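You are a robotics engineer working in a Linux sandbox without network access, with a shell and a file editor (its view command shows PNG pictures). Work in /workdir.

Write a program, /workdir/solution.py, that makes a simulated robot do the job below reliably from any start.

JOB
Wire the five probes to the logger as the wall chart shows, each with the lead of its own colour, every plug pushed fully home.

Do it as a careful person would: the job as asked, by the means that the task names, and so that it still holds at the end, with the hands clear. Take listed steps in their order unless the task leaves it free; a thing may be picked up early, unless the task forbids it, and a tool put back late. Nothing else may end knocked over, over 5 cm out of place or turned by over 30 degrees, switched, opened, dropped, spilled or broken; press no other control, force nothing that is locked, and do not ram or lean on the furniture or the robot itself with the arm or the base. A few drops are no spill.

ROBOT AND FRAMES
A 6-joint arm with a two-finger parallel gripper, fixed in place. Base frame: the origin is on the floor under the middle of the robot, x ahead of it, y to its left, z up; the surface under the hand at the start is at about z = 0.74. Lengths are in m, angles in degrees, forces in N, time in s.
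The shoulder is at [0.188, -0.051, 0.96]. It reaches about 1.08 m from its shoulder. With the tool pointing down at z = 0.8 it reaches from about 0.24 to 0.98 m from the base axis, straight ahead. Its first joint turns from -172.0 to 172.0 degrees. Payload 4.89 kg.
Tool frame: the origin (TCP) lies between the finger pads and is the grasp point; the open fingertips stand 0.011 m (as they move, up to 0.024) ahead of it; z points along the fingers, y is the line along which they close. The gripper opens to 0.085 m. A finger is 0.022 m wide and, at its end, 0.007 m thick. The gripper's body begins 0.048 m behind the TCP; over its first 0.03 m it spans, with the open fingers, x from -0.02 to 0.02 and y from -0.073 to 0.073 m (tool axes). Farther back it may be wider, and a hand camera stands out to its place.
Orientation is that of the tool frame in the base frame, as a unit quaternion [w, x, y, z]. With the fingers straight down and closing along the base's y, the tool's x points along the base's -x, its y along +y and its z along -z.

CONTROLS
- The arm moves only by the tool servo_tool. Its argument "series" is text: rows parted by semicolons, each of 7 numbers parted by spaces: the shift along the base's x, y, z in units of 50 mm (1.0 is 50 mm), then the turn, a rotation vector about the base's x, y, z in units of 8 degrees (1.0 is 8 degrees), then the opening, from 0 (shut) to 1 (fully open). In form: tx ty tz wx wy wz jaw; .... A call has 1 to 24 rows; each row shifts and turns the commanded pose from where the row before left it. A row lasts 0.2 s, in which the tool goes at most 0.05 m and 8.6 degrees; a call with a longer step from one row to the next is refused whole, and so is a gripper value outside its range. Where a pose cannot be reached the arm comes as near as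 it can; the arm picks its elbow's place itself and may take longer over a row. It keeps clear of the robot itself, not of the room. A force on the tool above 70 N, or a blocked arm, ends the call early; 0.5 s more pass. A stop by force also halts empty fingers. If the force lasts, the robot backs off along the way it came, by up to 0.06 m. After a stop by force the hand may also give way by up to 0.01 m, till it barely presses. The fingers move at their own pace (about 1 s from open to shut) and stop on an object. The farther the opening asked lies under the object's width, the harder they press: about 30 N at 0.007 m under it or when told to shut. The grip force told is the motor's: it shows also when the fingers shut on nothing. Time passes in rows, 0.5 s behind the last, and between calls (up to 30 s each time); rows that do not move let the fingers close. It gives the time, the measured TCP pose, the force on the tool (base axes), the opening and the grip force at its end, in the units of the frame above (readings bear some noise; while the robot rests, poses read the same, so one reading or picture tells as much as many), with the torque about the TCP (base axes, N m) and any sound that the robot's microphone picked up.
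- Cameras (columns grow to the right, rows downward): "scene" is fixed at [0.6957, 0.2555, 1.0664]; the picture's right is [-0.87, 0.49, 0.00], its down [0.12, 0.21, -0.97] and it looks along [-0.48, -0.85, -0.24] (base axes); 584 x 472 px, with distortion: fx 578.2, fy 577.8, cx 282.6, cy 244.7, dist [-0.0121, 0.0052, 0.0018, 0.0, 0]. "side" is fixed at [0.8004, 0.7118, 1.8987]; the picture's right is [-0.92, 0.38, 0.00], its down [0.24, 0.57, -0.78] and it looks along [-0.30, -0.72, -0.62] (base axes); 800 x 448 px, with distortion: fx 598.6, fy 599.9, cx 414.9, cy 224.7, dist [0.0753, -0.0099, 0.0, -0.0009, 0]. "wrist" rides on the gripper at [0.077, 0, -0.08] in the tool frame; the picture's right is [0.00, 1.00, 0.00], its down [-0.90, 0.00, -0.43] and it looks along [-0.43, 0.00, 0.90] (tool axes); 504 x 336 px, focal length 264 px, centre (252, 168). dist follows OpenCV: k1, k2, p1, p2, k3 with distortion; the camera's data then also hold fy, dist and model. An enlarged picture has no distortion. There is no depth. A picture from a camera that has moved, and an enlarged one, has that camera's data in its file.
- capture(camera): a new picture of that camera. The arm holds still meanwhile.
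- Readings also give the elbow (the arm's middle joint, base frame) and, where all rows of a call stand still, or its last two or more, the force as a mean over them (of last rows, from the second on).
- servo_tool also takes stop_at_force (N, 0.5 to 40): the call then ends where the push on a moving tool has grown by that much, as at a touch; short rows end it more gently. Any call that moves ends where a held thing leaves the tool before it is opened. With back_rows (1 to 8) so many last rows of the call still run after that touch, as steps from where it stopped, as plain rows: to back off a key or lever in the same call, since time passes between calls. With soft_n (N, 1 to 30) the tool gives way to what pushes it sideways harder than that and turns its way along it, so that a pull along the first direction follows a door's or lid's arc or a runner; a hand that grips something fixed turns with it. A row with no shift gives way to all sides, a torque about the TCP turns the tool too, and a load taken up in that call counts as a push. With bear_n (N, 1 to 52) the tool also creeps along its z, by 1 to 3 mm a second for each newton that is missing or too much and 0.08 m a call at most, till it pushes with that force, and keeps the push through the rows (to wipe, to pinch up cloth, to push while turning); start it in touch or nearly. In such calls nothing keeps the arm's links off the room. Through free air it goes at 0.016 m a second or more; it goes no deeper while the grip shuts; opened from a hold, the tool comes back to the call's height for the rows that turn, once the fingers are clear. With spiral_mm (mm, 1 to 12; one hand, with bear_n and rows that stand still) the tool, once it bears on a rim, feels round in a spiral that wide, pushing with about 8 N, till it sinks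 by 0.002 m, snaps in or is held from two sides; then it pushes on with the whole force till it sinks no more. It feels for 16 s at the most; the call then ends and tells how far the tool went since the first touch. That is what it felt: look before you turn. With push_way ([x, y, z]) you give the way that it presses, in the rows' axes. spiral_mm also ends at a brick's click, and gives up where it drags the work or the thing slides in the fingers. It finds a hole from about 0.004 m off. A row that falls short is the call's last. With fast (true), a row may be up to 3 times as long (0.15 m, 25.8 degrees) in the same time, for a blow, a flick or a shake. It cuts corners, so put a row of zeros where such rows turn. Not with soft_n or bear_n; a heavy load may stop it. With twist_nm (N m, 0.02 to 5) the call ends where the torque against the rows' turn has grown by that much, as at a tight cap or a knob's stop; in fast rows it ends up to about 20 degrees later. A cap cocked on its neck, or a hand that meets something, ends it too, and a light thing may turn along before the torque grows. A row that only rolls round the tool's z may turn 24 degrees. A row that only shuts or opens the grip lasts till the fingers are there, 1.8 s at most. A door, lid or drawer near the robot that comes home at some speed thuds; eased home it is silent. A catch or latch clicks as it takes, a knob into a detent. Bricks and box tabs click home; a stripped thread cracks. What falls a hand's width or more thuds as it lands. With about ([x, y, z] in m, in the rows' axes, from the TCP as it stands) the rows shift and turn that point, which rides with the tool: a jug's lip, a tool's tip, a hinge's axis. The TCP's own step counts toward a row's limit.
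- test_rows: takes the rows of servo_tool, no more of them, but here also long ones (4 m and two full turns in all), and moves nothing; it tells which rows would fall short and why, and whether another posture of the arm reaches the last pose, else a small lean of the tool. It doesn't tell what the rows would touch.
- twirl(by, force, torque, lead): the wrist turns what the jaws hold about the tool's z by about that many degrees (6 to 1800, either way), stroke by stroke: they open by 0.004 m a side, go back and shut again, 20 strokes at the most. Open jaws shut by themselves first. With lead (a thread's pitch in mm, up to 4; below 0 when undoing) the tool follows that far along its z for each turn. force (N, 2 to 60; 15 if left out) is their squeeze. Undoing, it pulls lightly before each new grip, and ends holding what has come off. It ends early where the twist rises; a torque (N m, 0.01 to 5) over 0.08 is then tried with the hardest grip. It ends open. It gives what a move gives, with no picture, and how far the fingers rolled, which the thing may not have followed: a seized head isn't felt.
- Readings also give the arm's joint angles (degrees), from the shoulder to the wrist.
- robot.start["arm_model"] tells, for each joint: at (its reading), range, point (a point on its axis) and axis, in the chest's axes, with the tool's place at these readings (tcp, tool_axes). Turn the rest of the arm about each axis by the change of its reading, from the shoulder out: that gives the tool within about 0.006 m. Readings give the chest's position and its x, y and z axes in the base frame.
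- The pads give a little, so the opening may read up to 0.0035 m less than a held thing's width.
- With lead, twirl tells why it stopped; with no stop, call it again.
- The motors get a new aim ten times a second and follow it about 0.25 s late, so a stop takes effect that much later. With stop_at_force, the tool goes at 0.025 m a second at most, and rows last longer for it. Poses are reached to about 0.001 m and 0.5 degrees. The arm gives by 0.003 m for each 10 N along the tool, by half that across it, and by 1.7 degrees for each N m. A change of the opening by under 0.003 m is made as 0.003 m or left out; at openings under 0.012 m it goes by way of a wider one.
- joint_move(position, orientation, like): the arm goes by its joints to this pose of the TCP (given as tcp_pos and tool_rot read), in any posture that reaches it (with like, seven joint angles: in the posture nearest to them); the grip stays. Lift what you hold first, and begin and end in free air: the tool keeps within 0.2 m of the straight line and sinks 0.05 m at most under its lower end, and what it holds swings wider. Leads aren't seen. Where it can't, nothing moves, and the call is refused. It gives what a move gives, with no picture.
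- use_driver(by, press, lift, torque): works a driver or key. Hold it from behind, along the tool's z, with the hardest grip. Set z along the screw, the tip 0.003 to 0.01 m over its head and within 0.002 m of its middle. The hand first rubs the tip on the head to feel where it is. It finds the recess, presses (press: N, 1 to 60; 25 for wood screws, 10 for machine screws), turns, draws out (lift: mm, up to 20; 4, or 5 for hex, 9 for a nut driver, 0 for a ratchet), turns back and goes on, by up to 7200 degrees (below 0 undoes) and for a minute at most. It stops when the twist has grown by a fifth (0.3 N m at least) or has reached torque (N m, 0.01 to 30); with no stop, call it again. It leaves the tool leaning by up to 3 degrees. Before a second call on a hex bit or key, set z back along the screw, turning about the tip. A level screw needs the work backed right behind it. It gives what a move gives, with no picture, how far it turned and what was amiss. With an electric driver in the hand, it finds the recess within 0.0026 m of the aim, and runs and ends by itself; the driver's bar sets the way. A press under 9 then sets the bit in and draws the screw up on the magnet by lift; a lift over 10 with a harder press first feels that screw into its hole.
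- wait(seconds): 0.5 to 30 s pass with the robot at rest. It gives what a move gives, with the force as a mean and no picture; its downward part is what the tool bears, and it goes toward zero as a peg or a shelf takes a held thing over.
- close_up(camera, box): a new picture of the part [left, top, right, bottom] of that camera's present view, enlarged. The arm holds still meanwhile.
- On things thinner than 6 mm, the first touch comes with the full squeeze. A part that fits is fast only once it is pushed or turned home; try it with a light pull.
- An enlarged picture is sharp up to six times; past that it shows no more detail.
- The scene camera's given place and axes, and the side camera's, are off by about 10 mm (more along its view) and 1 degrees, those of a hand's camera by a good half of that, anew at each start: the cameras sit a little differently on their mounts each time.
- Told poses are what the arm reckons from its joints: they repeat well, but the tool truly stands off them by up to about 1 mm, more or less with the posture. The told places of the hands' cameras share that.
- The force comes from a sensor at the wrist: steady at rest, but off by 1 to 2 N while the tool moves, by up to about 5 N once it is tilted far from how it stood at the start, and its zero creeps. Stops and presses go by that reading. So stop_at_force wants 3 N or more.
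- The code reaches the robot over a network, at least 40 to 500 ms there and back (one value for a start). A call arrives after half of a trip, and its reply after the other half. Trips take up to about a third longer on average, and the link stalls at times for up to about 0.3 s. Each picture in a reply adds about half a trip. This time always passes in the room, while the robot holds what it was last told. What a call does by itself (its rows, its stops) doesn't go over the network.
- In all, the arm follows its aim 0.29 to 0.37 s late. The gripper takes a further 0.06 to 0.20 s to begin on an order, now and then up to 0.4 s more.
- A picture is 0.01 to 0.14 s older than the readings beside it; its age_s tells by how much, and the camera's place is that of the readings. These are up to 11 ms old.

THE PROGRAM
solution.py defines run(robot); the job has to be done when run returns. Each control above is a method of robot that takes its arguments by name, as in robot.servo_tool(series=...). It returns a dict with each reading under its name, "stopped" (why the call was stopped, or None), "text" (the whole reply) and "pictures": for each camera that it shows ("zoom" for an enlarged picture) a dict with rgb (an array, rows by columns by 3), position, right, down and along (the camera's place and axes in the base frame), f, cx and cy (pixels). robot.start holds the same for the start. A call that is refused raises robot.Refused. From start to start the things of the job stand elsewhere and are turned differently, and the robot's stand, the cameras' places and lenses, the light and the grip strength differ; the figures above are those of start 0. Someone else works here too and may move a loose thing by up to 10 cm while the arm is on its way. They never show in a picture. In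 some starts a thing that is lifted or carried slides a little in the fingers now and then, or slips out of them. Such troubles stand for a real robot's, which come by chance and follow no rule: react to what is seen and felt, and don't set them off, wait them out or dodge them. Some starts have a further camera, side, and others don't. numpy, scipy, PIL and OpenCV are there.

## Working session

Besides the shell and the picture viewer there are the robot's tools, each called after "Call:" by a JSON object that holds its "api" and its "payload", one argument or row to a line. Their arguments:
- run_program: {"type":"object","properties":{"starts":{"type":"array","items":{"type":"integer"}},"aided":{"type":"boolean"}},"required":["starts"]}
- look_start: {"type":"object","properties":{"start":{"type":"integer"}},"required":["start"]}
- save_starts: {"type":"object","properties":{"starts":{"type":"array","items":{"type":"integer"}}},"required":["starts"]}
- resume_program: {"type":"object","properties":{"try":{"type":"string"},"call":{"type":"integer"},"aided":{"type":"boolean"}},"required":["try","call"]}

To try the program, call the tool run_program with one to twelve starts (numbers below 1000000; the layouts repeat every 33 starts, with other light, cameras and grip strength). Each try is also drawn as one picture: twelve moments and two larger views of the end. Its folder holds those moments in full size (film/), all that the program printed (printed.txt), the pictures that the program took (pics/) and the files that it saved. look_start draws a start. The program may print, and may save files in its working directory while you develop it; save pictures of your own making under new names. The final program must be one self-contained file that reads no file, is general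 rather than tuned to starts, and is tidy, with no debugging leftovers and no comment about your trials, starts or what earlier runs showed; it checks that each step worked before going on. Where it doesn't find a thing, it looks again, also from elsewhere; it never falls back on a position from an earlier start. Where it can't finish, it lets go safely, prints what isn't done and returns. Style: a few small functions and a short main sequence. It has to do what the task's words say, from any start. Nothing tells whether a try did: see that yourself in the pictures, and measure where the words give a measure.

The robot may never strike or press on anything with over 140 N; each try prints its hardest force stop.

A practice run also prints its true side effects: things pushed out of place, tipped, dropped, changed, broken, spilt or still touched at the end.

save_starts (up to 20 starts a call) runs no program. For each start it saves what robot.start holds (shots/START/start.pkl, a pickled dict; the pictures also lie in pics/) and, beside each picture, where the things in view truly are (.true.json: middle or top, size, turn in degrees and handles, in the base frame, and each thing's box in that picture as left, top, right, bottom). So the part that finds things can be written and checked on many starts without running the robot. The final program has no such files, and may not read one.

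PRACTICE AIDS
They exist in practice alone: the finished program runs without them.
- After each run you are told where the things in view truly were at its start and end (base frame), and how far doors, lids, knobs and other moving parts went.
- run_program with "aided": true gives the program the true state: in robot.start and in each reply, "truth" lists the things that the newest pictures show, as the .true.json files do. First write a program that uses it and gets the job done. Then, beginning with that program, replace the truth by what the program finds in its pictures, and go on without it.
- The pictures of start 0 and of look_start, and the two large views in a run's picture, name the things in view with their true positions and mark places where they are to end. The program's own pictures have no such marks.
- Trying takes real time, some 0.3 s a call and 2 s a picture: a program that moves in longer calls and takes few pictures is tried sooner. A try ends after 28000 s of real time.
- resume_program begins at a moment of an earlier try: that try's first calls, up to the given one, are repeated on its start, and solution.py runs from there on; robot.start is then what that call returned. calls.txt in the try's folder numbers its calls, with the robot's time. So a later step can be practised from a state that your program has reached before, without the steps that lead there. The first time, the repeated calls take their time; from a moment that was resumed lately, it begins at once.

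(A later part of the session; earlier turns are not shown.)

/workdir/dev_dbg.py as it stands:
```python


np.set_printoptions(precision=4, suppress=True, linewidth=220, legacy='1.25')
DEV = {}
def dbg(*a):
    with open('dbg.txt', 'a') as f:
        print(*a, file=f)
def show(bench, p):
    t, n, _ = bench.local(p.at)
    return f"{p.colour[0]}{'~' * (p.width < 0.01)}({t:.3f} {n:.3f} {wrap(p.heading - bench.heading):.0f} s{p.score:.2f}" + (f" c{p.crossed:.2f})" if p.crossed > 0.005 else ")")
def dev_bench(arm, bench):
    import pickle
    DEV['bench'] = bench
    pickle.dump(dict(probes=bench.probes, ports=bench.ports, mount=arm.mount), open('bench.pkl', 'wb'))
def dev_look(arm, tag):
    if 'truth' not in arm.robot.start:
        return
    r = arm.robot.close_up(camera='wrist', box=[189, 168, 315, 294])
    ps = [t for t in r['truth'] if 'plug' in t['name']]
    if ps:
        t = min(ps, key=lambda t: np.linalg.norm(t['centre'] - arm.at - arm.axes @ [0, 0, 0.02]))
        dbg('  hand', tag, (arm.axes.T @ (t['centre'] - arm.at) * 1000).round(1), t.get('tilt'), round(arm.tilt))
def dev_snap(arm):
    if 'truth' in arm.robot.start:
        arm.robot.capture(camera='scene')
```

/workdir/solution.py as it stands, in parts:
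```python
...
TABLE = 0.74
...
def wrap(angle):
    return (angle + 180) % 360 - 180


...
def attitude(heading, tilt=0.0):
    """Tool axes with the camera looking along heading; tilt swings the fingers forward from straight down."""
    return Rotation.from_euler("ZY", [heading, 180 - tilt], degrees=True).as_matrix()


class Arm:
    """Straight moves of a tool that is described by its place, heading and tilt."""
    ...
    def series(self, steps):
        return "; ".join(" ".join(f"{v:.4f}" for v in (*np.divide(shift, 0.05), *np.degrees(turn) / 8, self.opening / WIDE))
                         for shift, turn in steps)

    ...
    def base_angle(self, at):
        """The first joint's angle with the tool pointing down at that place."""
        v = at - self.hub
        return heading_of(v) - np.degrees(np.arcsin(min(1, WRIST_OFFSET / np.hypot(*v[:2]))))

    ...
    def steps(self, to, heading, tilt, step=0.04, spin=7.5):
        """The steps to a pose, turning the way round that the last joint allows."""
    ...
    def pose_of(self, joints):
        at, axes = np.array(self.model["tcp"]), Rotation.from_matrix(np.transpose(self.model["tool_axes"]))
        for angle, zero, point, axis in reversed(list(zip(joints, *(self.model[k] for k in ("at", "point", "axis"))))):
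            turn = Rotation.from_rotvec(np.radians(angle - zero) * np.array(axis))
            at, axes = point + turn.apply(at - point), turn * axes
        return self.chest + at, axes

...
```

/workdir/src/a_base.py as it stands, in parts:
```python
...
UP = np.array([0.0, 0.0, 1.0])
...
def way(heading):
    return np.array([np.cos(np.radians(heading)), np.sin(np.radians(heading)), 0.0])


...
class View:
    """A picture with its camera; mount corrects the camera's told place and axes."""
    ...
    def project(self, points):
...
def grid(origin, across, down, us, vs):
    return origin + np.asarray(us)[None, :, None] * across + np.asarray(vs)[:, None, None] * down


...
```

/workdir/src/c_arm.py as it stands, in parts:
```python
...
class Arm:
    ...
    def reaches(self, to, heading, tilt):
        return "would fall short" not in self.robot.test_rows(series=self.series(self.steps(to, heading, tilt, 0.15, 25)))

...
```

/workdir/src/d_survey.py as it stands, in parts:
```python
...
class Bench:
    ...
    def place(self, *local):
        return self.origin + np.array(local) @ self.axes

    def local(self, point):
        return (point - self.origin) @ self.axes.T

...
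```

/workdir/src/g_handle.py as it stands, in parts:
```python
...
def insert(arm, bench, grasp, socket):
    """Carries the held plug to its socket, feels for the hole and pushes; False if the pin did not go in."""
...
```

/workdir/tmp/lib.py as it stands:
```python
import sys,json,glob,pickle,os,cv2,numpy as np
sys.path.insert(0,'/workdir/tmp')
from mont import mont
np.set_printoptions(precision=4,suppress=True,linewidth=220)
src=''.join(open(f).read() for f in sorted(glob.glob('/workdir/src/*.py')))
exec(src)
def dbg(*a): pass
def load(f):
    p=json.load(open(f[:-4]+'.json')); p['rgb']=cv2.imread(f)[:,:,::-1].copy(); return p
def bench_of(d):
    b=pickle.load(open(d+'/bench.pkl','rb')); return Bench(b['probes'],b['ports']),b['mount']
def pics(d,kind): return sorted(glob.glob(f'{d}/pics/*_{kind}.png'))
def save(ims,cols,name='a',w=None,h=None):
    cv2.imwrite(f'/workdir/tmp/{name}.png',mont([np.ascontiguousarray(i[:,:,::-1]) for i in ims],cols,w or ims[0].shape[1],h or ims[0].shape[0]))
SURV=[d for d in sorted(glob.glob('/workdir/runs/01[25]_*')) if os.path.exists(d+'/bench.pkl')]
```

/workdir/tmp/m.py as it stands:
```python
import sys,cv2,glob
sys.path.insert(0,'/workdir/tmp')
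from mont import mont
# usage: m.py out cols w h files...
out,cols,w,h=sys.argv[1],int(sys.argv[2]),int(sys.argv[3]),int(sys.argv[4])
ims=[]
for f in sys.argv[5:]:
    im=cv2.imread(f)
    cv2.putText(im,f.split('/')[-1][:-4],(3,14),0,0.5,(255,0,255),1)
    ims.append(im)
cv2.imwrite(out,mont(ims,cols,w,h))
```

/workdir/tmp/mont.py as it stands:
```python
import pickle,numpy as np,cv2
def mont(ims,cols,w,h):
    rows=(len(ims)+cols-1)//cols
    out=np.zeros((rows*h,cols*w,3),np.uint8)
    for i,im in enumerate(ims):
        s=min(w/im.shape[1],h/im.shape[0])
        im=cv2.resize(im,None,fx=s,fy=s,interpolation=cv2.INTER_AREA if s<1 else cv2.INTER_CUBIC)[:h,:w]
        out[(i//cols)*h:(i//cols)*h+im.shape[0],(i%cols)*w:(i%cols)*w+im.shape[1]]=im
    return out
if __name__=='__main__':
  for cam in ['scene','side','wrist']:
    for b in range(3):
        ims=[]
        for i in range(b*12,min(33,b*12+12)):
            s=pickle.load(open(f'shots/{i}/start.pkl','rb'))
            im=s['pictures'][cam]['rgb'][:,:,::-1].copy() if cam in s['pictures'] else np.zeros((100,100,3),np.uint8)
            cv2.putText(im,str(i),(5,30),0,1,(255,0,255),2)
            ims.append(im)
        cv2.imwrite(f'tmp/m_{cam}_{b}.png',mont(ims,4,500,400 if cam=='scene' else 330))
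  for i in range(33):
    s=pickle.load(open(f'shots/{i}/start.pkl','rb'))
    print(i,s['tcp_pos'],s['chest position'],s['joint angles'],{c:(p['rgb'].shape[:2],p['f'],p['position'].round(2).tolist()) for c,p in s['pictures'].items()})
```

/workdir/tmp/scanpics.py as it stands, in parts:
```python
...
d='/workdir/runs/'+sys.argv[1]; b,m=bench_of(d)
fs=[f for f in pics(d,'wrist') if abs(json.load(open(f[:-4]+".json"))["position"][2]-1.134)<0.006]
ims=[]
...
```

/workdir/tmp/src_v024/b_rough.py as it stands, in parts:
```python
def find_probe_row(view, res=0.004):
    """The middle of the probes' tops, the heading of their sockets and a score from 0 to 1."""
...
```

```bash
cd /workdir/tmp; cat > t18.py <<'E'
from lib import *
ims=[]
for r in ['015_start0','015_start4','028_start46','018_start18' ,'017_start18','015_start6','016_start30','024_start21']:
    d='/workdir/runs/'+r
    if not os.path.exists(d+'/bench.pkl'): continue
    b,m=bench_of(d)
    fs=[f for f in pics(d,'wrist')[1:] if abs(json.load(open(f[:-4]+".json"))["position"][2]-1.134)<0.04][:3]
    best=min(fs,key=lambda f:abs(b.local(np.array(json.load(open(f[:-4]+'.json'))['position']))[0]-0.15))
    v=View(load(best),m)
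    g=grid(b.place(0,0,0.003),b.right,b.ahead,np.arange(-0.1,0.42,0.0008),np.arange(0.0,-0.32,-0.0008))
    im=cv2.remap(v.rgb,*[np.float32(v.project(g)[...,k]-0.5) for k in (0,1)],cv2.INTER_CUBIC)
    im=np.clip(im*(150/np.median(im.max(2))),0,255).astype(np.uint8)
    cv2.putText(im,r,(3,15),0,0.5,(255,0,255),1); ims.append(im)
save(ims,3)
E
python3 t18.py
```

```text
(no output)
```

View /workdir/tmp/a.png

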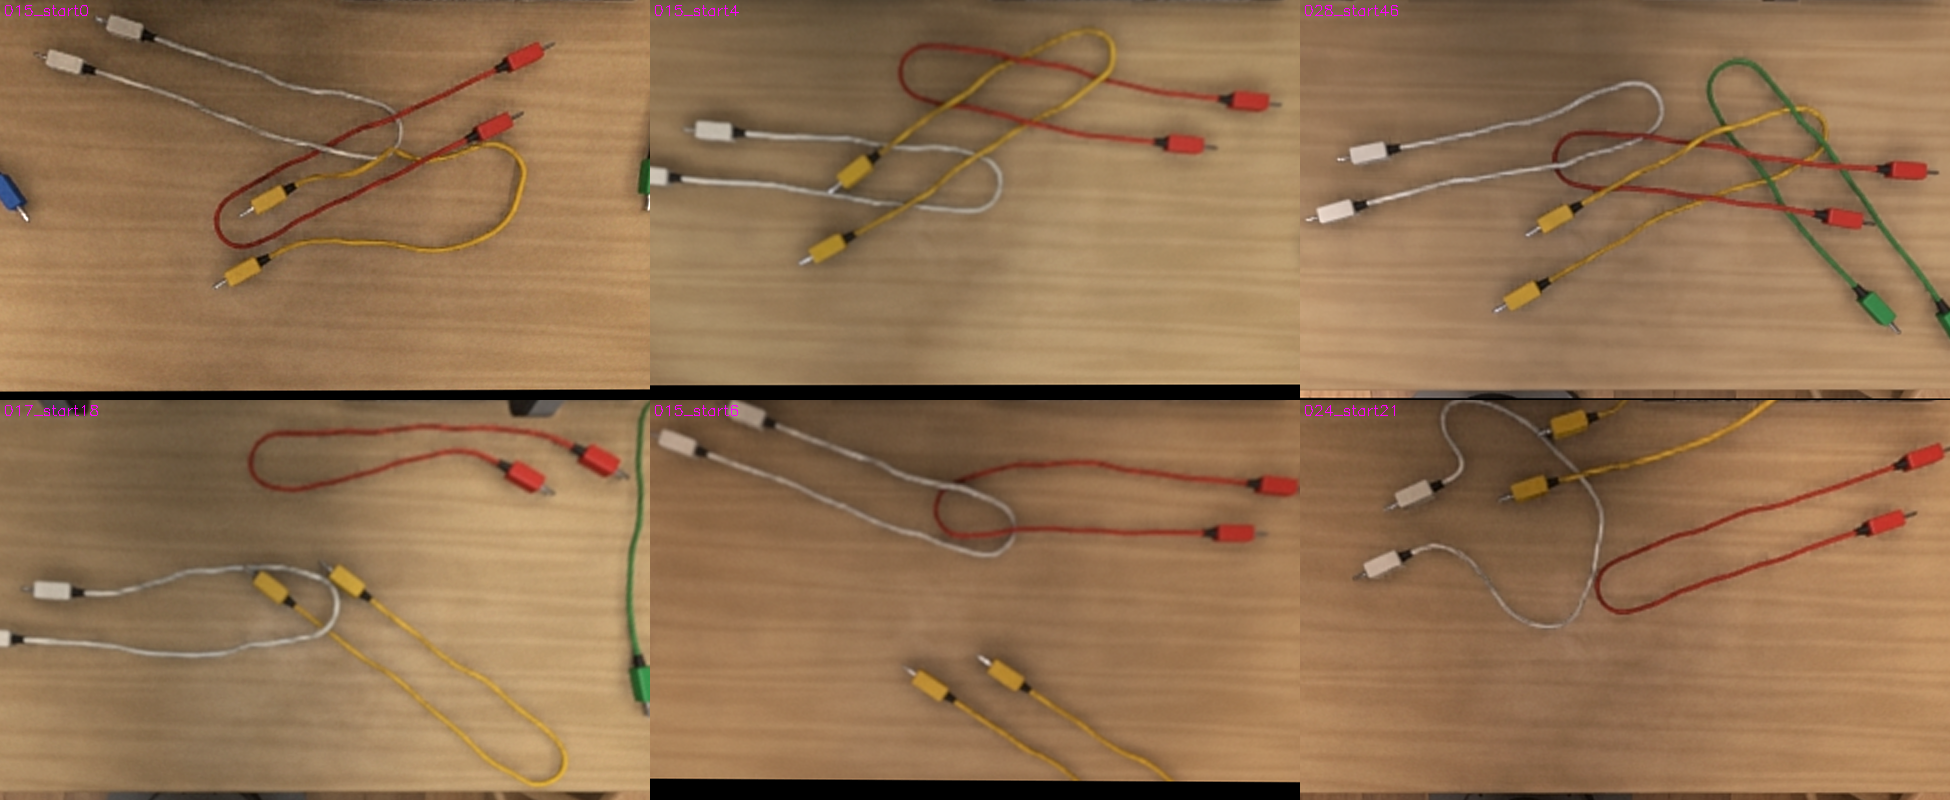

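```bash
cd /workdir; python3 - <<'E'
import pickle,numpy as np
np.set_printoptions(precision=4,suppress=True,linewidth=200)
for i in (0,13,7):
    s=pickle.load(open(f'shots/{i}/start.pkl','rb'))
    print(i,s['chest position'],s['joint angles'],s['tcp_pos'])
    for k,v in s['arm_model'].items(): print(' ',k,np.round(v,4).tolist())
E
cat > tmp/main_map.py <<'E'

def run(robot):
    import json
    arm = Arm(robot)
    print(arm.hub, arm.chest, arm.joints)
    out = []
    def rows_for(js):
        poses = [(arm.at, Rotation.from_matrix(arm.axes))] + [arm.pose_of(j) for j in js]
        return [(b - a, (tb * ta.inv()).as_rotvec()) for (a, ta), (b, tb) in zip(poses, poses[1:])]
    for elbow in (60, 90):
        for j1 in range(-125, -20, 5):
            js = [(j1 if j1 > -110 else -110, 45, 0, elbow, 180 - 45 - elbow, 90, -111)] + [(j1, j2, 0, elbow, 180 - j2 - elbow, 90, -111) for j2 in range(45, -43, -4)]
            r = robot.test_rows(series=arm.series(rows_for(js)))
            print(elbow, j1, r if isinstance(r, str) else r.get('text'))
E
cat src/*.py dev_dbg.py tmp/main_map.py > solution.py
```

```text
0 [-0.0, -0.0002, 0.9601] [-111.8, 41.7, 0.0, 48.2, 89.8, 90.0, -111.7] [-0.103, -0.769, 1.0362]
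  at [-111.79, 41.7, 0.0, 48.16, 89.82, 90.0, -111.74]
  range [[-170.0, 170.0], [-95.0, 112.0], [0.0, 0.0], [2.0, 164.0], [-66.0, 273.0], [-170.0, 170.0], [-175.0, 175.0]]
  point [[0.06, 0.0, 0.0], [0.1881, -0.0512, 0.0], [0.1881, -0.0512, 0.0], [-0.0385, -0.2651, 0.3173], [-0.184, -0.6291, 0.3183], [-0.066, -0.6763, 0.3183], [-0.1031, -0.7691, 0.2182]]
  axis [[0.0, 0.0, 1.0], [0.9286, -0.3712, 0.0], [0.0, 0.0, 0.0], [0.9286, -0.3712, 0.0], [-0.9286, 0.3712, 0.0], [0.3712, 0.9286, 0.0006], [0.0002, 0.0006, -1.0]]Traceback (most recent call last):
  File "<stdin>", line 6, in <module>
    return _wrapfunc(a, 'round', decimals=decimals, out=out)
    return _wrapit(obj, method, *args, **kwds)
    result = getattr(arr, method)(*args, **kwds)
numpy._core._exceptions._UFuncOutputCastingError: Cannot cast ufunc 'multiply' output from dtype('float64') to dtype('bool') with casting rule 'same_kind'
```

Call:
{"api": "run_program", "payload": {
  "starts": [0],
  "aided": true
}}

```text
start 0: the program ran to its end; ended at 5 s after 42 calls; force stops 0; side effects: none; picture: runs/029_start0/film.png
truly, at the start (base frame, m): red lead middle [0.206, -0.447, 0.744]; red plug middle [0.167, -0.609, 0.746], turned 84.0 degrees; red plug middle [0.145, -0.553, 0.747], turned 70.0 degrees; yellow lead middle [0.154, -0.464, 0.751]; yellow plug middle [0.205, -0.329, 0.746], turned -56.0 degrees; yellow plug middle [0.231, -0.384, 0.746], turned -39.0 degrees; blue lead middle [0.545, -0.254, 0.743]; blue plug middle [0.378, -0.243, 0.746], turned 171.0 degrees; blue plug middle [0.429, -0.211, 0.746], turned 143.0 degrees; green lead middle [0.065, -0.732, 0.743]; green plug middle [-0.032, -0.601, 0.746], turned 139.0 degrees; green plug middle [0.027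, -0.611, 0.746], turned 109.0 degrees; white lead middle [0.286, -0.439, 0.744]; white plug middle [0.422, -0.348, 0.746], turned 87.0 degrees; white plug middle [0.407, -0.4, 0.746], turned 99.0 degrees; clipboard middle [-0.141, -0.877, 0.749], turned -131.0 degrees
truly, at the end (base frame, m): red lead middle [0.206, -0.447, 0.744]; red plug middle [0.167, -0.609, 0.746], turned 84.0 degrees; red plug middle [0.145, -0.553, 0.747], turned 70.0 degrees; yellow lead middle [0.154, -0.464, 0.751]; yellow plug middle [0.205, -0.329, 0.746], turned -56.0 degrees; yellow plug middle [0.231, -0.384, 0.746], turned -39.0 degrees; blue lead middle [0.545, -0.254, 0.743]; blue plug middle [0.378, -0.243, 0.746], turned 171.0 degrees; blue plug middle [0.429, -0.211, 0.746], turned 143.0 degrees; green lead middle [0.065, -0.732, 0.743]; green plug middle [-0.032, -0.601, 0.746], turned 139.0 degrees; green plug middle [0.027, -0.611, 0.746], turned 109.0 degrees; white lead middle [0.286, -0.439, 0.744]; white plug middle [0.422, -0.348, 0.746], turned 87.0 degrees; white plug middle [0.407, -0.4, 0.746], turned 99.0 degrees; clipboard middle [-0.141, -0.877, 0.749], turned -131.0 degrees
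ch
60 -45 every row is in reach
60 -40 every row is in reach
60 -35 every row is in reach
60 -30 every row is in reach
60 -25 every row is in reach
90 -125 would fall short: row 2, 3, 4, 5, 6, 7, 8, 9, 10, 11, 12, 13, 14, 15, 16, 17, 18, 19, 20, 21, 22, 23 (row 2: the arm would meet the robot's body; short by 0.027 m and 4.0 degrees; another posture of the arm reaches the last pose)
90 -120 would fall short: row 3, 4, 5, 6, 7, 8, 9, 10, 11, 12, 13, 14, 15, 16, 17, 18, 19, 20, 21, 22, 23 (row 3: the arm would meet the robot's body; short by 0.011 m and 6.0 degrees; another posture of the arm reaches the last pose)
90 -115 would fall short: row 4, 5, 6, 7, 8, 9, 10, 11, 12, 13, 14, 15, 16, 17, 18, 19, 20, 21, 22, 23 (row 4: the arm would meet the robot's body; short by 0.007 m and 3.0 degrees; another posture of the arm reaches the last pose)
90 -110 would fall short: row 7, 8, 9, 10, 11, 12, 13, 14, 15, 16, 17, 18, 19, 20, 21, 22, 23 (row 7: the arm would meet the robot's body; short by 0.003 m and 1.0 degrees; another posture of the arm reaches the last pose)
90 -105 would fall short: row 17, 18, 19, 20, 21, 22, 23 (row 17: the arm would meet the robot's body; short by 0.048 m and 8.0 degrees; another posture of the arm reaches the last pose)
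90 -100 would fall short: row 17, 18, 19, 20, 21, 22, 23 (row 17: the arm would meet the robot's body; short by 0.033 m and 6.0 degrees; another posture of the arm reaches the last pose)
90 -95 would fall short: row 17, 18, 19, 20, 21, 22, 23 (row 17: the arm would meet the robot's body; short by 0.02 m and 3.0 degrees; another posture of the arm reaches the last pose)
90 -90 would fall short: row 17, 18, 19, 20, 21, 22, 23 (row 17: the arm would meet the robot's body; short by 0.009 m and 2.0 degrees; another posture of the arm reaches the last pose)
90 -85 would fall short: row 18, 19, 20, 21, 22, 23 (row 18: the arm would meet the robot's body; short by 0.042 m and 7.0 degrees; another posture of the arm reaches the last pose)
90 -80 would fall short: row 19, 20, 21, 22, 23 (row 19: the arm would meet the robot's body; short by 0.052 m and 8.0 degrees; another posture of the arm reaches the last pose)
90 -75 every row is in reach
90 -70 every row is in reach
90 -65 every row is in reach
90 -60 every row is in reach
90 -55 every row is in reach
90 -50 every row is in reach
90 -45 every row is in reach
90 -40 every row is in reach
90 -35 every row is in reach
90 -30 every row is in reach
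90 -25 every row is in reach
```

```bash
cd /workdir; cut -c1-20,60-400 runs/029_start0/printed.txt | head -24; sed -n 1,12p runs/028_start46/dbg.txt | cut -c1-200; grep -n "hoist" -A3 runs/028_start46/dbg.txt | cut -c1-150 | head -60
```

```text
[ 0.06   -0.0002  0., 41.7, 0.0, 48.2, 89.8, 90.0, -111.7]
60 -125 would fall s1, 12, 13, 14, 15, 16, 17, 18, 19, 20, 21, 22, 23 (row 2: the arm would meet the robot's body; short by 0.066 m and 6.0 degrees; another posture of the arm reaches the last pose)
60 -120 would fall s12, 13, 14, 15, 16, 17, 18, 19, 20, 21, 22, 23 (row 3: the arm would meet the robot's body; short by 0.046 m and 8.0 degrees; another posture of the arm reaches the last pose)
60 -115 would fall s 13, 14, 15, 16, 17, 18, 19, 20, 21, 22, 23 (row 4: the arm would meet the robot's body; short by 0.026 m and 4.0 degrees; another posture of the arm reaches the last pose)
60 -110 would fall s 16, 17, 18, 19, 20, 21, 22, 23 (row 8: the arm would meet the robot's body; short by 0.059 m and 8.0 degrees; another posture of the arm reaches the last pose)
60 -105 would fall s9, 20, 21, 22, 23 (row 12: the arm would meet the robot's body; short by 0.02 m and 2.0 degrees; another posture of the arm reaches the last pose)
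60 -100 would fall s0, 21, 22, 23 (row 13: the arm would meet the robot's body; short by 0.069 m and 8.0 degrees; another posture of the arm reaches the last pose)
60 -95 would fall sh, 21, 22, 23 (row 13: the arm would meet the robot's body; short by 0.051 m and 6.0 degrees; another posture of the arm reaches the last pose)
60 -90 would fall sh, 21, 22, 23 (row 13: the arm would meet the robot's body; short by 0.029 m and 3.0 degrees; another posture of the arm reaches the last pose)
60 -85 would fall sh (row 16: the arm would meet the robot's body; short by 0.062 m and 7.0 degrees; another posture of the arm reaches the last pose)
60 -80 every row is 
60 -75 every row is 
60 -70 every row is 
60 -65 every row is 
60 -60 every row is 
60 -55 every row is 
60 -50 every row is 
60 -45 every row is 
60 -40 every row is 
60 -35 every row is 
60 -30 every row is 
60 -25 every row is 
90 -125 would fall s1, 12, 13, 14, 15, 16, 17, 18, 19, 20, 21, 22, 23 (row 2: the arm would meet the robot's body; short by 0.027 m and 4.0 degrees; another posture of the arm reaches the last pose)
90 -120 would fall s12, 13, 14, 15, 16, 17, 18, 19, 20, 21, 22, 23 (row 3: the arm would meet the robot's body; short by 0.011 m and 6.0 degrees; another posture of the arm reaches the last pose)
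SCAN 42 ['r(0.380 -0.136 -93 s0.83)', 'r(0.334 -0.175 -100 s0.88 c0.06)', 'y(0.079 -0.235 119 s0.92)', 'y(0.104 -0.174 118 s0.88 c0.01)', 'b(-0.174 -0.145 177 s0.87)', 'b(-0.136 -0.192 177 s0.82)', 'g
PICK y(0.079 -0.235 119 s0.92) 0
  closer ['y(0.079 -0.237 119 s0.96)']
  grip 58 0.0131 [-0.1  0.2  0.1] 0.1
  hoist [ 0.28 -0.24  0.58]
   !move 89 None [ 0.1443  0.0981 -0.0049] [-0.8  0.6 -0.6]
  spiral [ 0.9468 11.6731 -0.6302]  it sank and bears again, or is held from t None
   !move 122 stopped in row 16: the force on the tool changed by as much as was ask [-0.0127  0.0128 -0.0012] [-3.3  0.3  2.4]
  push True -11.3 [ 2.1312 -2.5373  2.4   ] -5.0
SCAN 137 ['r(0.279 -0.131 -72 s0.87)', 'r(0.235 -0.194 -101 s0.85 c0.15)', 'y(-0.076 -0.026 178 s0.37 c0.12)', 'b(-0.174 -0.145 177 s0.86)', 'b(-0.136 -0.192 177 s0.85)', 'g(0.339 -0.200 -81 s0.80 c0.
PICK None None
SCAN 147 ['r(0.277 -0.131 -71 s0.83)', 'r(0.236 -0.195 -102 s0.89 c0.20)', 'y(-0.065 -0.034 176 s0.41 c0.09)', 'b(-0.174 -0.146 178 s0.86)', 'b(-0.136 -0.193 179 s0.86)', 'g(0.339 -0.200 -83 s0.86)', 
5:  hoist [ 0.28 -0.24  0.58]
6-   !move 89 None [ 0.1443  0.0981 -0.0049] [-0.8  0.6 -0.6]
7-  spiral [ 0.9468 11.6731 -0.6302]  it sank and bears again, or is held from t None
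8-   !move 122 stopped in row 16: the force on the tool changed by as much as was ask [-0.0127  0.0128 -0.0012] [-3.3  0.3  2.4]
--
16:  hoist [ 0.35 -0.14  0.58]
17-   !move 199 None [ 0.1819  0.2563 -0.0019] [-1.3  0.5 -0.4]
18-   !move 202 None [0.1549 0.2203 0.0825] [-1.1  0.9  0. ]
19-  spiral [ 0.8115 10.3902  0.0531]  it sank and bears again, or is held from t None
--
44:  hoist [ 0.33 -0.14  0.58]
45-   !move 383 None [ 0.1695  0.2438 -0.0014] [-1.3  0.6 -0.8]
46-   !move 386 None [0.1361 0.1997 0.0785] [-1.6  0.7 -0.1]
47-  spiral [ 0.8988 10.6217  0.4603]  it sank and bears again, or is held from t None
--
66:  hoist [ 0.34 -0.22  0.58]
67-   !move 556 None [ 0.2027  0.1764 -0.0022] [-1.4  0.6  0.1]
68-   !move 567 None [0.0338 0.0307 0.0149] [-1.2  0.6  0.1]
69-  spiral [ 0.979   7.0148 -5.8244]  it sank and bears again, or is held from t None
--
86:  hoist [ 0.33 -0.22  0.58]
87-   !move 730 None [ 0.0011  0.0002 -0.0089] [-1.  -0.2 -0.9]
88-   !move 732 None [ 0.1681  0.1423 -0.0095] [-0.6  0.2 -0.7]
89-   !move 742 None [0.0072 0.0066 0.0031] [-1.2 -0.6  0.3]
--
126:  hoist [ 0.3  -0.16  0.58]
127-   !move 1025 None [ 0.0006  0.0008 -0.061 ] [-1.6  0.  -1.1]
128-   !move 1026 None [ 0.0245  0.0804 -0.0611] [-1.3  0.1 -0.7]
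129-   !move 1028 None [0.0217 0.0741 0.0339] [-1.7 -0.1 -0.3]
--
144:  hoist [ 0.34 -0.22  0.58]
145-   !move 1167 None [-0.0069  0.0072 -0.0771] [-1.   0.2 -1. ]
146-   !move 1168 None [ 0.0566  0.0439 -0.0762] [-1.1  0.3 -0.5]
147-   !move 1170 None [0.0425 0.0339 0.0168] [-1.3  0.   0.2]
--
162:  hoist [ 0.32 -0.22  0.58]
163-   !move 1325 None [ 0.1774  0.1571 -0.0015] [-1.4 -0.3 -0.6]
164-  spiral [ 0.8003 11.9315 -0.7549]  it sank and bears again, or is held from t None
165-   !move 1360 stopped in row 16: the force on the tool changed by as much as was ask [-0.0127  0.0131 -0.0011] [-4.5 -0.1  1.7]
```

```bash
cd /workdir; python3 tmp/m.py tmp/a.png 3 600 480 shots/13/pics/000_scene.png shots/30/pics/000_scene.png shots/21/pics/000_scene.png runs/028_start46/film/02_87s.png runs/028_start40/film/06_298s.png shots/0/pics/000_side.png
```

```text
(no output)
```

View /workdir/tmp/a.png

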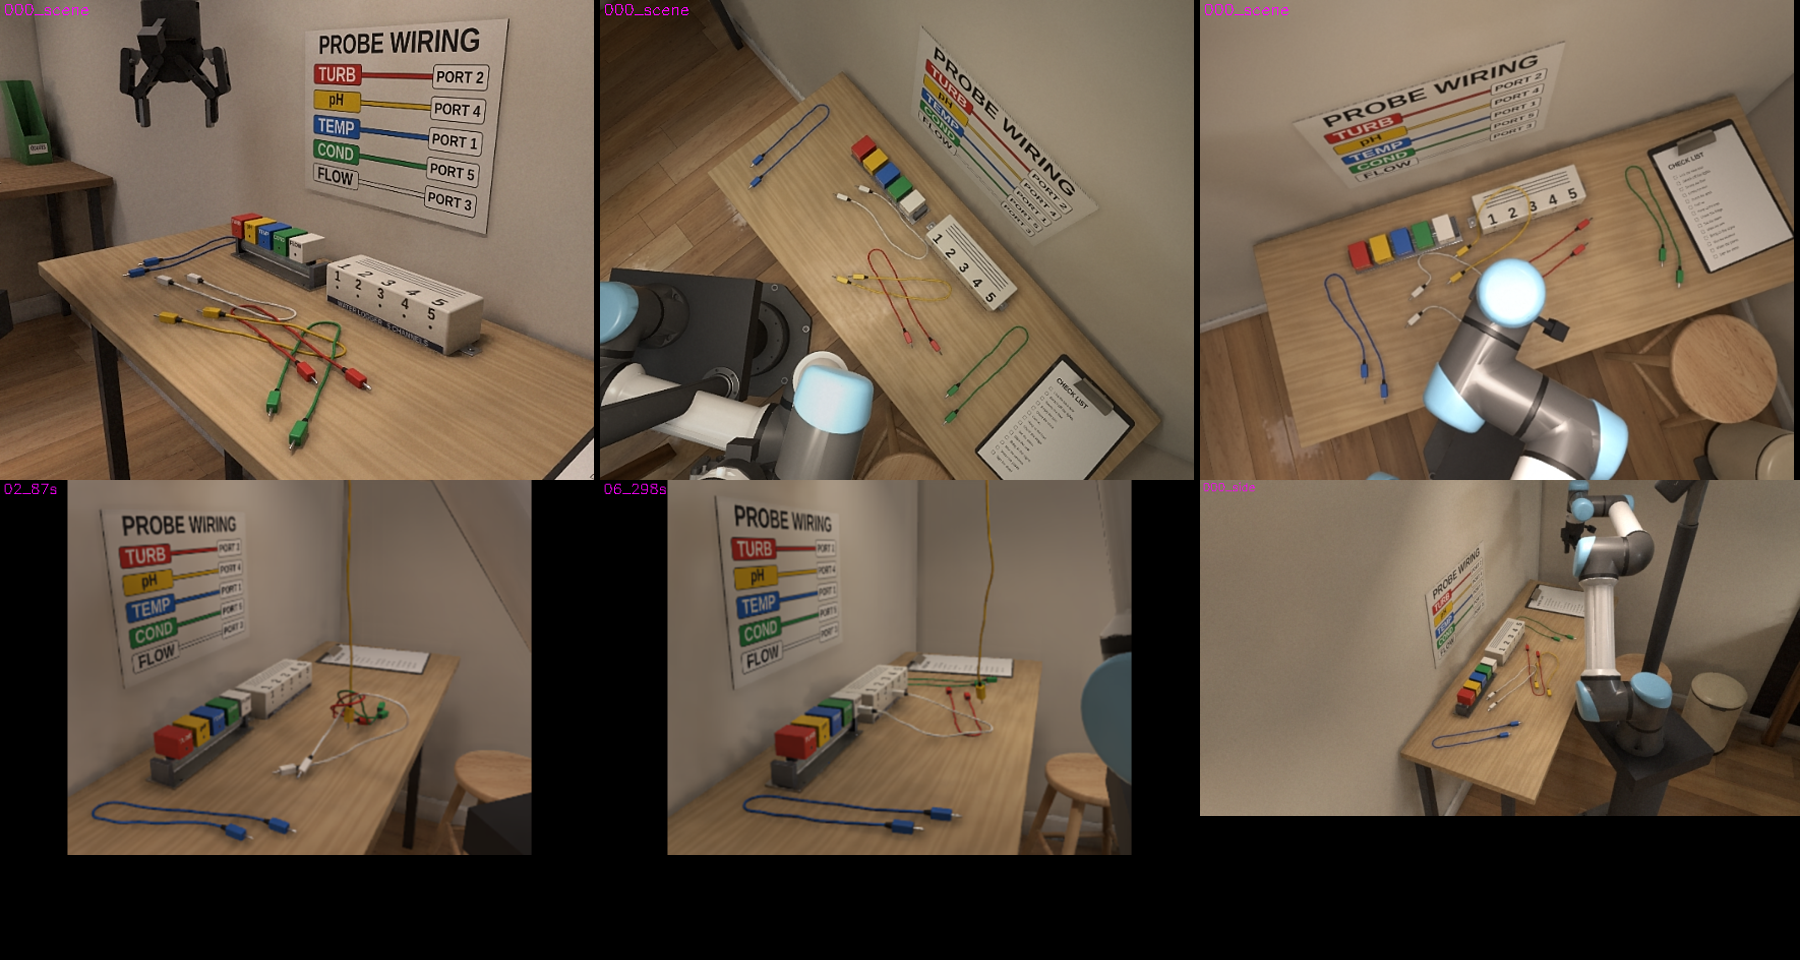

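```bash
cd /workdir; python3 - <<'E'
import pickle,numpy as np,re
for l in open('runs/029_start0/printed.txt').read().split('\n')[1:]:
    m=re.match(r'(\d+) (-?\d+) (.*)',l)
    if m:
        r=re.search(r'row (\d+)',m[3]); print(m[1],m[2], (45-4*(int(r[1])-2)) if r else 'ok',end=' | ')
print()
np.set_printoptions(precision=3,suppress=True,linewidth=200)
import sys; sys.path.insert(0,'tmp')
from lib import *
for i in range(33):
    s=pickle.load(open(f'shots/{i}/start.pkl','rb'))
    g=max((find_probe_row(View(p)) for p in s['pictures'].values()),key=lambda g:g[2])
    o=g[0]-0.025*way(g[1]); R=np.array([way(g[1]-90),way(g[1]),UP])
    print(i,g[1]-360,(R@(np.array([0.06,0,0.96])-o))[:2].round(2),s['chest position'],np.round(s['arm_model']['point'][0],3),s['joint angles'],np.round(s['pictures']['scene']['position'],2))
E
```

```text
60 -125 45 | 60 -120 41 | 60 -115 37 | 60 -110 21 | 60 -105 5 | 60 -100 1 | 60 -95 1 | 60 -90 1 | 60 -85 -11 | 60 -80 ok | 60 -75 ok | 60 -70 ok | 60 -65 ok | 60 -60 ok | 60 -55 ok | 60 -50 ok | 60 -45 ok | 60 -40 ok | 60 -35 ok | 60 -30 ok | 60 -25 ok | 90 -125 45 | 90 -120 41 | 90 -115 37 | 90 -110 25 | 90 -105 -15 | 90 -100 -15 | 90 -95 -15 | 90 -90 -15 | 90 -85 -19 | 90 -80 -23 | 90 -75 ok | 90 -70 ok | 90 -65 ok | 90 -60 ok | 90 -55 ok | 90 -50 ok | 90 -45 ok | 90 -40 ok | 90 -35 ok | 90 -30 ok | 90 -25 ok | 
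0 -45 [-0.03 -0.56] [-0.0, -0.0002, 0.9601] [0.06 0.   0.  ] [-111.8, 41.7, 0.0, 48.2, 89.8, 90.0, -111.7] [0.7  0.26 1.07]
1 -48 [-0.09 -0.71] [0.0, -0.0001, 0.9601] [0.06 0.   0.  ] [-40.6, 0.3, 0.0, 102.0, 102.2, 89.9, -40.5] [0.55 0.24 1.16]
2 -42 [-0.08 -0.7 ] [0.0, 0.0001, 0.9598] [0.06 0.   0.  ] [-113.5, -0.2, 0.0, 110.3, 110.2, 90.0, -113.5] [ 0.12 -0.41  1.79]
3 -48 [ 0.04 -0.69] [0.0002, 0.0001, 0.96] [0.06 0.   0.  ] [-59.8, 8.4, 0.0, 100.1, 108.5, 90.0, -59.8] [ 0.43 -0.32  1.79]
4 -45 [-0.17 -0.63] [0.0001, 0.0001, 0.9599] [0.06 0.   0.  ] [-120.4, 45.7, 0.0, 29.8, 75.5, 90.0, -120.4] [ 0.01 -0.59  1.81]
5 -45 [-0.17 -0.63] [0.0001, 0.0001, 0.9599] [0.06 0.   0.  ] [-113.9, 8.6, 0.0, 89.6, 98.4, 89.9, -113.9] [0.47 0.17 1.09]
6 -42 [-0.06 -0.64] [-0.0001, 0.0002, 0.9601] [0.06 0.   0.  ] [-109.7, 41.5, 0.0, 44.1, 85.5, 90.0, -109.7] [0.54 0.29 1.1 ]
7 -360 [-0.14 -0.51] [-0.0, 0.0, 0.9601] [0.06 0.   0.  ] [-71.7, 1.4, 0.0, 109.5, 110.9, 90.0, -71.8] [ 0.35 -0.    1.75]
8 -48 [-0.1 -0.6] [-0.0001, 0.0, 0.9599] [0.06 0.   0.  ] [-100.4, -1.5, 0.0, 100.6, 99.2, 90.0, -100.5] [0.49 0.24 1.19]
9 -42 [-0.14 -0.52] [0.0001, 0.0001, 0.96] [0.06 0.   0.  ] [-68.2, 13.7, 0.0, 80.7, 94.4, 90.0, -68.2] [0.45 0.28 1.09]
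10 -48 [-0.05 -0.61] [-0.0001, -0.0002, 0.9599] [0.06 0.   0.  ] [-47.9, 4.3, 0.0, 104.4, 108.7, 90.0, -48.0] [ 0.16 -0.44  1.82]
11 -45 [-0.08 -0.71] [-0.0001, 0.0, 0.9599] [0.06 0.   0.  ] [-89.9, -1.3, 0.0, 109.2, 108.0, 90.0, -89.9] [ 0.24 -0.5   1.83]
12 -45 [-0.13 -0.71] [-0.0003, -0.0001, 0.9601] [0.06 0.   0.  ] [-63.3, -13.8, 0.0, 122.1, 108.2, 90.0, -63.3] [ 0.08 -0.68  1.76]
13 -45 [-0.13 -0.66] [-0.0001, 0.0001, 0.9601] [0.06 0.   0.  ] [-87.6, 0.4, 0.0, 104.4, 104.9, 90.0, -87.6] [-0.58 -0.73  1.12]
14 -45 [-0.07 -0.7 ] [-0.0001, 0.0, 0.96] [0.06 0.   0.  ] [-114.7, 9.5, 0.0, 92.7, 102.1, 90.1, -114.8] [-0.5  -0.81  1.08]
15 -42 [-0.19 -0.69] [0.0001, -0.0001, 0.9601] [0.06 0.   0.  ] [-106.5, -5.8, 0.0, 100.6, 94.8, 90.0, -106.5] [-0.1  -0.74  1.75]
16 -48 [-0.03 -0.6 ] [0.0001, -0.0001, 0.96] [0.06 0.   0.  ] [-118.9, 43.5, 0.0, 52.9, 96.4, 90.0, -118.9] [0.64 0.33 1.12]
17 -45 [-0.14 -0.55] [-0.0001, -0.0, 0.9601] [0.06 0.   0.  ] [-113.8, 7.7, 0.0, 96.4, 104.1, 90.0, -113.8] [ 0.08 -0.46  1.8 ]
18 -48 [-0.09 -0.56] [0.0, -0.0, 0.96] [0.06 0.   0.  ] [-45.9, -6.4, 0.0, 101.1, 94.5, 90.1, -46.0] [ 0.14 -0.41  1.81]
19 -45 [-0.   -0.59] [-0.0, -0.0001, 0.96] [0.06 0.   0.  ] [-113.5, -1.4, 0.0, 106.6, 105.0, 89.9, -113.5] [ 0.22 -0.2   1.84]
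20 -45 [-0.14 -0.65] [0.0, 0.0, 0.9601] [0.06 0.   0.  ] [-82.8, 13.3, 0.0, 88.3, 101.6, 90.0, -82.8] [ 0.29 -0.7   1.79]
21 -45 [-0.04 -0.54] [0.0001, 0.0, 0.96] [0.06 0.   0.  ] [-91.2, -11.6, 0.0, 120.1, 108.6, 90.0, -91.2] [ 0.19 -0.33  1.82]
22 -45 [-0.04 -0.65] [0.0, 0.0001, 0.9599] [0.06 0.   0.  ] [-99.3, 1.0, 0.0, 108.2, 109.2, 90.0, -99.2] [ 0.43 -0.2   1.79]
23 -45 [-0.13 -0.6 ] [0.0, -0.0002, 0.9599] [0.06 0.   0.  ] [-92.9, 14.3, 0.0, 85.3, 99.5, 90.1, -92.8] [ 0.27 -0.68  1.81]
24 -42 [-0.07 -0.65] [-0.0001, 0.0001, 0.9598] [0.06 0.   0.  ] [-110.8, 8.9, 0.0, 93.6, 102.6, 90.1, -110.9] [ 0.24 -0.33  1.77]
25 -45 [-0.04 -0.54] [-0.0001, -0.0, 0.9601] [0.06 0.   0.  ] [-59.6, -8.6, 0.0, 102.3, 93.7, 90.0, -59.6] [-0.05 -0.4   1.78]
26 -45 [-0.07 -0.66] [0.0, 0.0001, 0.96] [0.06 0.   0.  ] [-101.2, 1.4, 0.0, 100.9, 102.3, 89.8, -101.1] [ 0.39 -0.24  1.79]
27 -45 [ 0.01 -0.71] [-0.0001, 0.0001, 0.9601] [0.06 0.   0.  ] [-89.9, -8.4, 0.0, 108.1, 99.8, 90.0, -89.9] [0.82 0.2  1.15]
28 -48 [ 0.04 -0.65] [-0.0, -0.0001, 0.96] [0.06 0.   0.  ] [-42.0, -14.1, 0.0, 119.9, 105.7, 90.0, -42.0] [ 0.17 -0.3   1.8 ]
29 -42 [-0.07 -0.55] [0.0001, -0.0001, 0.96] [0.06 0.   0.  ] [-120.4, 45.7, 0.0, 29.8, 75.5, 90.0, -120.4] [ 0.14 -0.25  1.88]
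30 -45 [-0.07 -0.59] [-0.0001, -0.0001, 0.9598] [0.06 0.   0.  ] [80.0, -88.8, 0.0, 79.1, -9.7, 90.0, 80.0] [ 0.06 -0.53  1.81]
31 -42 [-0.07 -0.6 ] [-0.0001, 0.0, 0.9599] [0.06 0.   0.  ] [-107.0, -0.5, 0.0, 108.6, 108.1, 90.0, -107.0] [0.72 0.36 1.07]
32 -45 [-0.19 -0.65] [0.0001, 0.0, 0.96] [0.06 0.   0.  ] [-109.6, -2.4, 0.0, 106.3, 104.0, 90.0, -109.6] [ 0.25 -0.25  1.75]
```

```bash
cd /workdir; cat > tmp/main_map.py <<'E'

def run(robot):
    import re, copy
    arm = Arm(robot)
    def test(route):
        ghost = copy.copy(arm); steps = []; marks = []
        for to, heading, tilt in route:
            new = ghost.steps(to, heading, tilt, 0.3, 45)
            turn = sum(np.degrees(t[2]) for s, t in new)
            roll = ghost.joints[-1] + wrap(ghost.base_angle(to) - ghost.base_angle(ghost.at)) - wrap(heading - ghost.heading)
            roll -= 360 * round(roll / 360)
            ghost.at, ghost.heading, ghost.tilt, ghost.axes, ghost.joints = to, heading, tilt, attitude(heading, tilt), [roll]
            steps += new; marks.append(len(steps))
        try:
            r = robot.test_rows(series=arm.series(steps))
        except Exception as e:
            return 'R'
        m = re.search(r'\(row (\d+): ([^;]*)', r)
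        return '.' if not m else f"{np.searchsorted(marks, int(m[1]))}{'b' if 'body' in m[2] else 'r'}"
    for hub, head in (((-0.19, -0.69), -45), ((-0.17, -0.63), -45), ((-0.14, -0.52), -45), ((-0.03, -0.55), -45), ((0.04, -0.69), -45), ((-0.08, -0.71), -45)):
        right, ahead = way(head - 90), way(head)
        o = np.array([0.06, 0, TABLE]) - hub[0] * right - hub[1] * ahead
        P = lambda t, n, h: o + t * right + n * ahead + h * UP
        for H, tilt in ((0.58, -45), (0.58, -60), (0.64, -60)):
            res = []
            for (t, n, h), (t2, n2) in (((0.42, -0.1, -90), (0.26, -0.22)), ((0.55, -0.15, -160), (0.16, -0.22)), ((-0.15, -0.2, 170), (0.26, -0.12)), ((0.1, -0.25, 100), (0.1, -0.24))):
                res.append(test([(P(t, n, 0.15), head + h, 0), (P(np.clip(t, -0.05, 0.3), -0.16, H), head + 90, tilt), (P(t2, n2, H), head + 90, tilt), (P(t2, n2, H - 0.14), head + 90, tilt)]))
            print(hub, H, tilt, *res)
E
cat src/*.py dev_dbg.py tmp/main_map.py > solution.py
```

```text
(no output)
```

Call:
{"api": "run_program", "payload": {
  "starts": [13],
  "aided": true
}}

```text
start 13: the program crashed; ended at 0 s after 1 calls; force stops 0; side effects: none; picture: runs/030_start13/film.png
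truly, at the start (base frame, m): red lead middle [0.174, -0.614, 0.746]; red plug middle [0.055, -0.731, 0.747], turned 41.0 degrees; red plug middle [0.064, -0.669, 0.747], turned 35.0 degrees; yellow lead middle [0.167, -0.61, 0.744]; yellow plug middle [0.202, -0.445, 0.746], turned 49.0 degrees; yellow plug middle [0.227, -0.506, 0.747], turned -106.0 degrees; blue lead middle [0.53, -0.407, 0.743]; blue plug middle [0.383, -0.325, 0.746], turned 141.0 degrees; blue plug middle [0.443, -0.331, 0.746], turned 110.0 degrees; green lead middle [0.108, -0.674, 0.744]; green plug middle [-0.06, -0.671, 0.746], turned -142.0 degrees; green plug middle [-0.006, -0.637, 0.746], turned -81.0 degrees; white lead middle [0.284, -0.536, 0.743]; white plug middle [0.353, -0.389, 0.746], turned 174.0 degrees; white plug middle [0.367, -0.439, 0.746], turned 47.0 degrees
truly, at the end (base frame, m): red lead middle [0.174, -0.614, 0.746]; red plug middle [0.055, -0.731, 0.747], turned 41.0 degrees; red plug middle [0.064, -0.669, 0.747], turned 35.0 degrees; yellow lead middle [0.167, -0.61, 0.744]; yellow plug middle [0.202, -0.445, 0.746], turned 49.0 degrees; yellow plug middle [0.227, -0.506, 0.747], turned -106.0 degrees; blue lead middle [0.53, -0.407, 0.743]; blue plug middle [0.383, -0.325, 0.746], turned 141.0 degrees; blue plug middle [0.443, -0.331, 0.746], turned 110.0 degrees; green lead middle [0.108, -0.674, 0.744]; green plug middle [-0.06, -0.671, 0.746], turned -142.0 degrees; green plug middle [-0.006, -0.637, 0.746], turned -81.0 degrees; white lead middle [0.284, -0.536, 0.743]; white plug middle [0.353, -0.389, 0.746], turned 174.0 degrees; white plug middle [0.367, -0.439, 0.746], turned 47.0 degrees
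Traceback (most recent call last):
  File "solution.py", line 909, in run
    res.append(test([(P(t, n, 0.15), head + h, 0), (P(np.clip(t, -0.05, 0.3), -0.16, H), head + 90, tilt), (P(t2, n2, H), head + 90, tilt), (P(t2, n2, H - 0.14), head + 90, tilt)]))
               ~~~~^^^^^^^^^^^^^^^^^^^^^^^^^^^^^^^^^^^^^^^^^^^^^^^^^^^^^^^^^^^^^^^^^^^^^^^^^^^^^^^^^^^^^^^^^^^^^^^^^^^^^^^^^^^^^^^^^^^^^^^^^^^^^^^^^^^^^^^^^^^^^^^^^^^^^^^^^^^^^^^^^
  File "solution.py", line 900, in test
    m = re.search(r'\(row (\d+): ([^;]*)', r)
TypeError: expected string or bytes-like object, got 'dict'
```

```bash
cd /workdir; sed -i 's/self.steps(to, heading, tilt, 0.15, 25)))$/self.steps(to, heading, tilt, 0.15, 25)))["text"]/' src/c_arm.py; grep -n "would fall" src/c_arm.py; sed -i "s/r = robot.test_rows(series=arm.series(steps))/r = robot.test_rows(series=arm.series(steps))['text']/" tmp/main_map.py; cat src/*.py dev_dbg.py tmp/main_map.py > solution.py
```

```text
78:        return "would fall short" not in self.robot.test_rows(series=self.series(self.steps(to, heading, tilt, 0.15, 25)))["text"]
```

Call:
{"api": "run_program", "payload": {
  "starts": [13],
  "aided": true
}}

```text
start 13: the program ran to its end; ended at 10 s after 72 calls; force stops 0; side effects: none; picture: runs/031_start13/film.png
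truly, at the start (base frame, m): red lead middle [0.174, -0.614, 0.746]; red plug middle [0.055, -0.731, 0.747], turned 41.0 degrees; red plug middle [0.064, -0.669, 0.747], turned 35.0 degrees; yellow lead middle [0.167, -0.61, 0.744]; yellow plug middle [0.202, -0.445, 0.746], turned 49.0 degrees; yellow plug middle [0.227, -0.506, 0.747], turned -106.0 degrees; blue lead middle [0.53, -0.407, 0.743]; blue plug middle [0.383, -0.325, 0.746], turned 141.0 degrees; blue plug middle [0.443, -0.331, 0.746], turned 110.0 degrees; green lead middle [0.108, -0.674, 0.744]; green plug middle [-0.06, -0.671, 0.746], turned -142.0 degrees; green plug middle [-0.006, -0.637, 0.746], turned -81.0 degrees; white lead middle [0.284, -0.536, 0.743]; white plug middle [0.353, -0.389, 0.746], turned 174.0 degrees; white plug middle [0.367, -0.439, 0.746], turned 47.0 degrees
truly, at the end (base frame, m): red lead middle [0.174, -0.614, 0.746]; red plug middle [0.055, -0.731, 0.747], turned 41.0 degrees; red plug middle [0.064, -0.669, 0.747], turned 35.0 degrees; yellow lead middle [0.167, -0.61, 0.744]; yellow plug middle [0.202, -0.445, 0.746], turned 49.0 degrees; yellow plug middle [0.227, -0.506, 0.747], turned -106.0 degrees; blue lead middle [0.53, -0.407, 0.743]; blue plug middle [0.383, -0.325, 0.746], turned 141.0 degrees; blue plug middle [0.443, -0.331, 0.746], turned 110.0 degrees; green lead middle [0.108, -0.674, 0.744]; green plug middle [-0.06, -0.671, 0.746], turned -142.0 degrees; green plug middle [-0.006, -0.637, 0.746], turned -81.0 degrees; white lead middle [0.284, -0.536, 0.743]; white plug middle [0.353, -0.389, 0.746], turned 174.0 degrees; white plug middle [0.367, -0.439, 0.746], turned 47.0 degrees
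(-0.19, -0.69) 0.58 -45 1r 0r . .
(-0.19, -0.69) 0.58 -60 1r 0r 2b .
(-0.19, -0.69) 0.64 -60 1r 0r 2b .
(-0.17, -0.63) 0.58 -45 . 1r . .
(-0.17, -0.63) 0.58 -60 . 1r 2b .
(-0.17, -0.63) 0.64 -60 1r 1r 2b .
(-0.14, -0.52) 0.58 -45 . 0b . 0b
(-0.14, -0.52) 0.58 -60 . 0b 2b 0b
(-0.14, -0.52) 0.64 -60 . 0b 2b 0b
(-0.03, -0.55) 0.58 -45 . 1b . .
(-0.03, -0.55) 0.58 -60 . 1b 2b 1b
(-0.03, -0.55) 0.64 -60 . 1b 2b 1b
(0.04, -0.69) 0.58 -45 . . . .
(0.04, -0.69) 0.58 -60 . 2b 2b .
(0.04, -0.69) 0.64 -60 . 1r 2b .
(-0.08, -0.71) 0.58 -45 . 1r 0r .
(-0.08, -0.71) 0.58 -60 1r 1r 0r 1b
(-0.08, -0.71) 0.64 -60 1r 1r 0r 1b
```

```bash
cd /workdir; cat > tmp/main_map.py <<'E'

def run(robot):
    import re, copy
    arm = Arm(robot)
    def test(route):
        ghost = copy.copy(arm); steps = []; marks = []
        for to, heading, tilt in route:
            new = ghost.steps(to, heading, tilt, 0.3, 45)
            roll = ghost.joints[-1] + wrap(ghost.base_angle(to) - ghost.base_angle(ghost.at)) - wrap(heading - ghost.heading)
            roll -= 360 * round(roll / 360)
            ghost.at, ghost.heading, ghost.tilt, ghost.axes, ghost.joints = to, heading, tilt, attitude(heading, tilt), [roll]
            steps += new; marks.append(len(steps))
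        r = robot.test_rows(series=arm.series(steps))['text']
        m = re.search(r'\(row (\d+): ([^;]*)', r)
        if m: reasons.add(m[2])
        return '  all' if not m else f"{0.04 * (np.searchsorted(marks, int(m[1])) - 2):.2f}{'b' if 'body' in m[2] else 'j' if 'joint' in m[2] else 'r'}"
    reasons = set()
    head = -45
    right, ahead = way(head - 90), way(head)
    P = lambda t, n, h: np.array([0.06, 0, TABLE]) + t * right + n * ahead + h * UP
    for turn, tilt in ((0, 0), (0, -25), (90, -25), (90, -45), (45, -45), (-90, 45), (-45, 45), (0, 45), (-90, 70), (90, 45)):
        for H in (0.52, 0.58, 0.66):
            print(turn, tilt, H, *[test([(P(0, 0.5, 0.4), head + turn, tilt)] + [(P(t, n, H), head + turn, tilt) for t in np.arange(0, 0.62, 0.04)]) for n in (0.3, 0.36, 0.42, 0.48, 0.54)])
    print(reasons)
E
cat src/*.py dev_dbg.py tmp/main_map.py > solution.py
```

```text
(no output)
```

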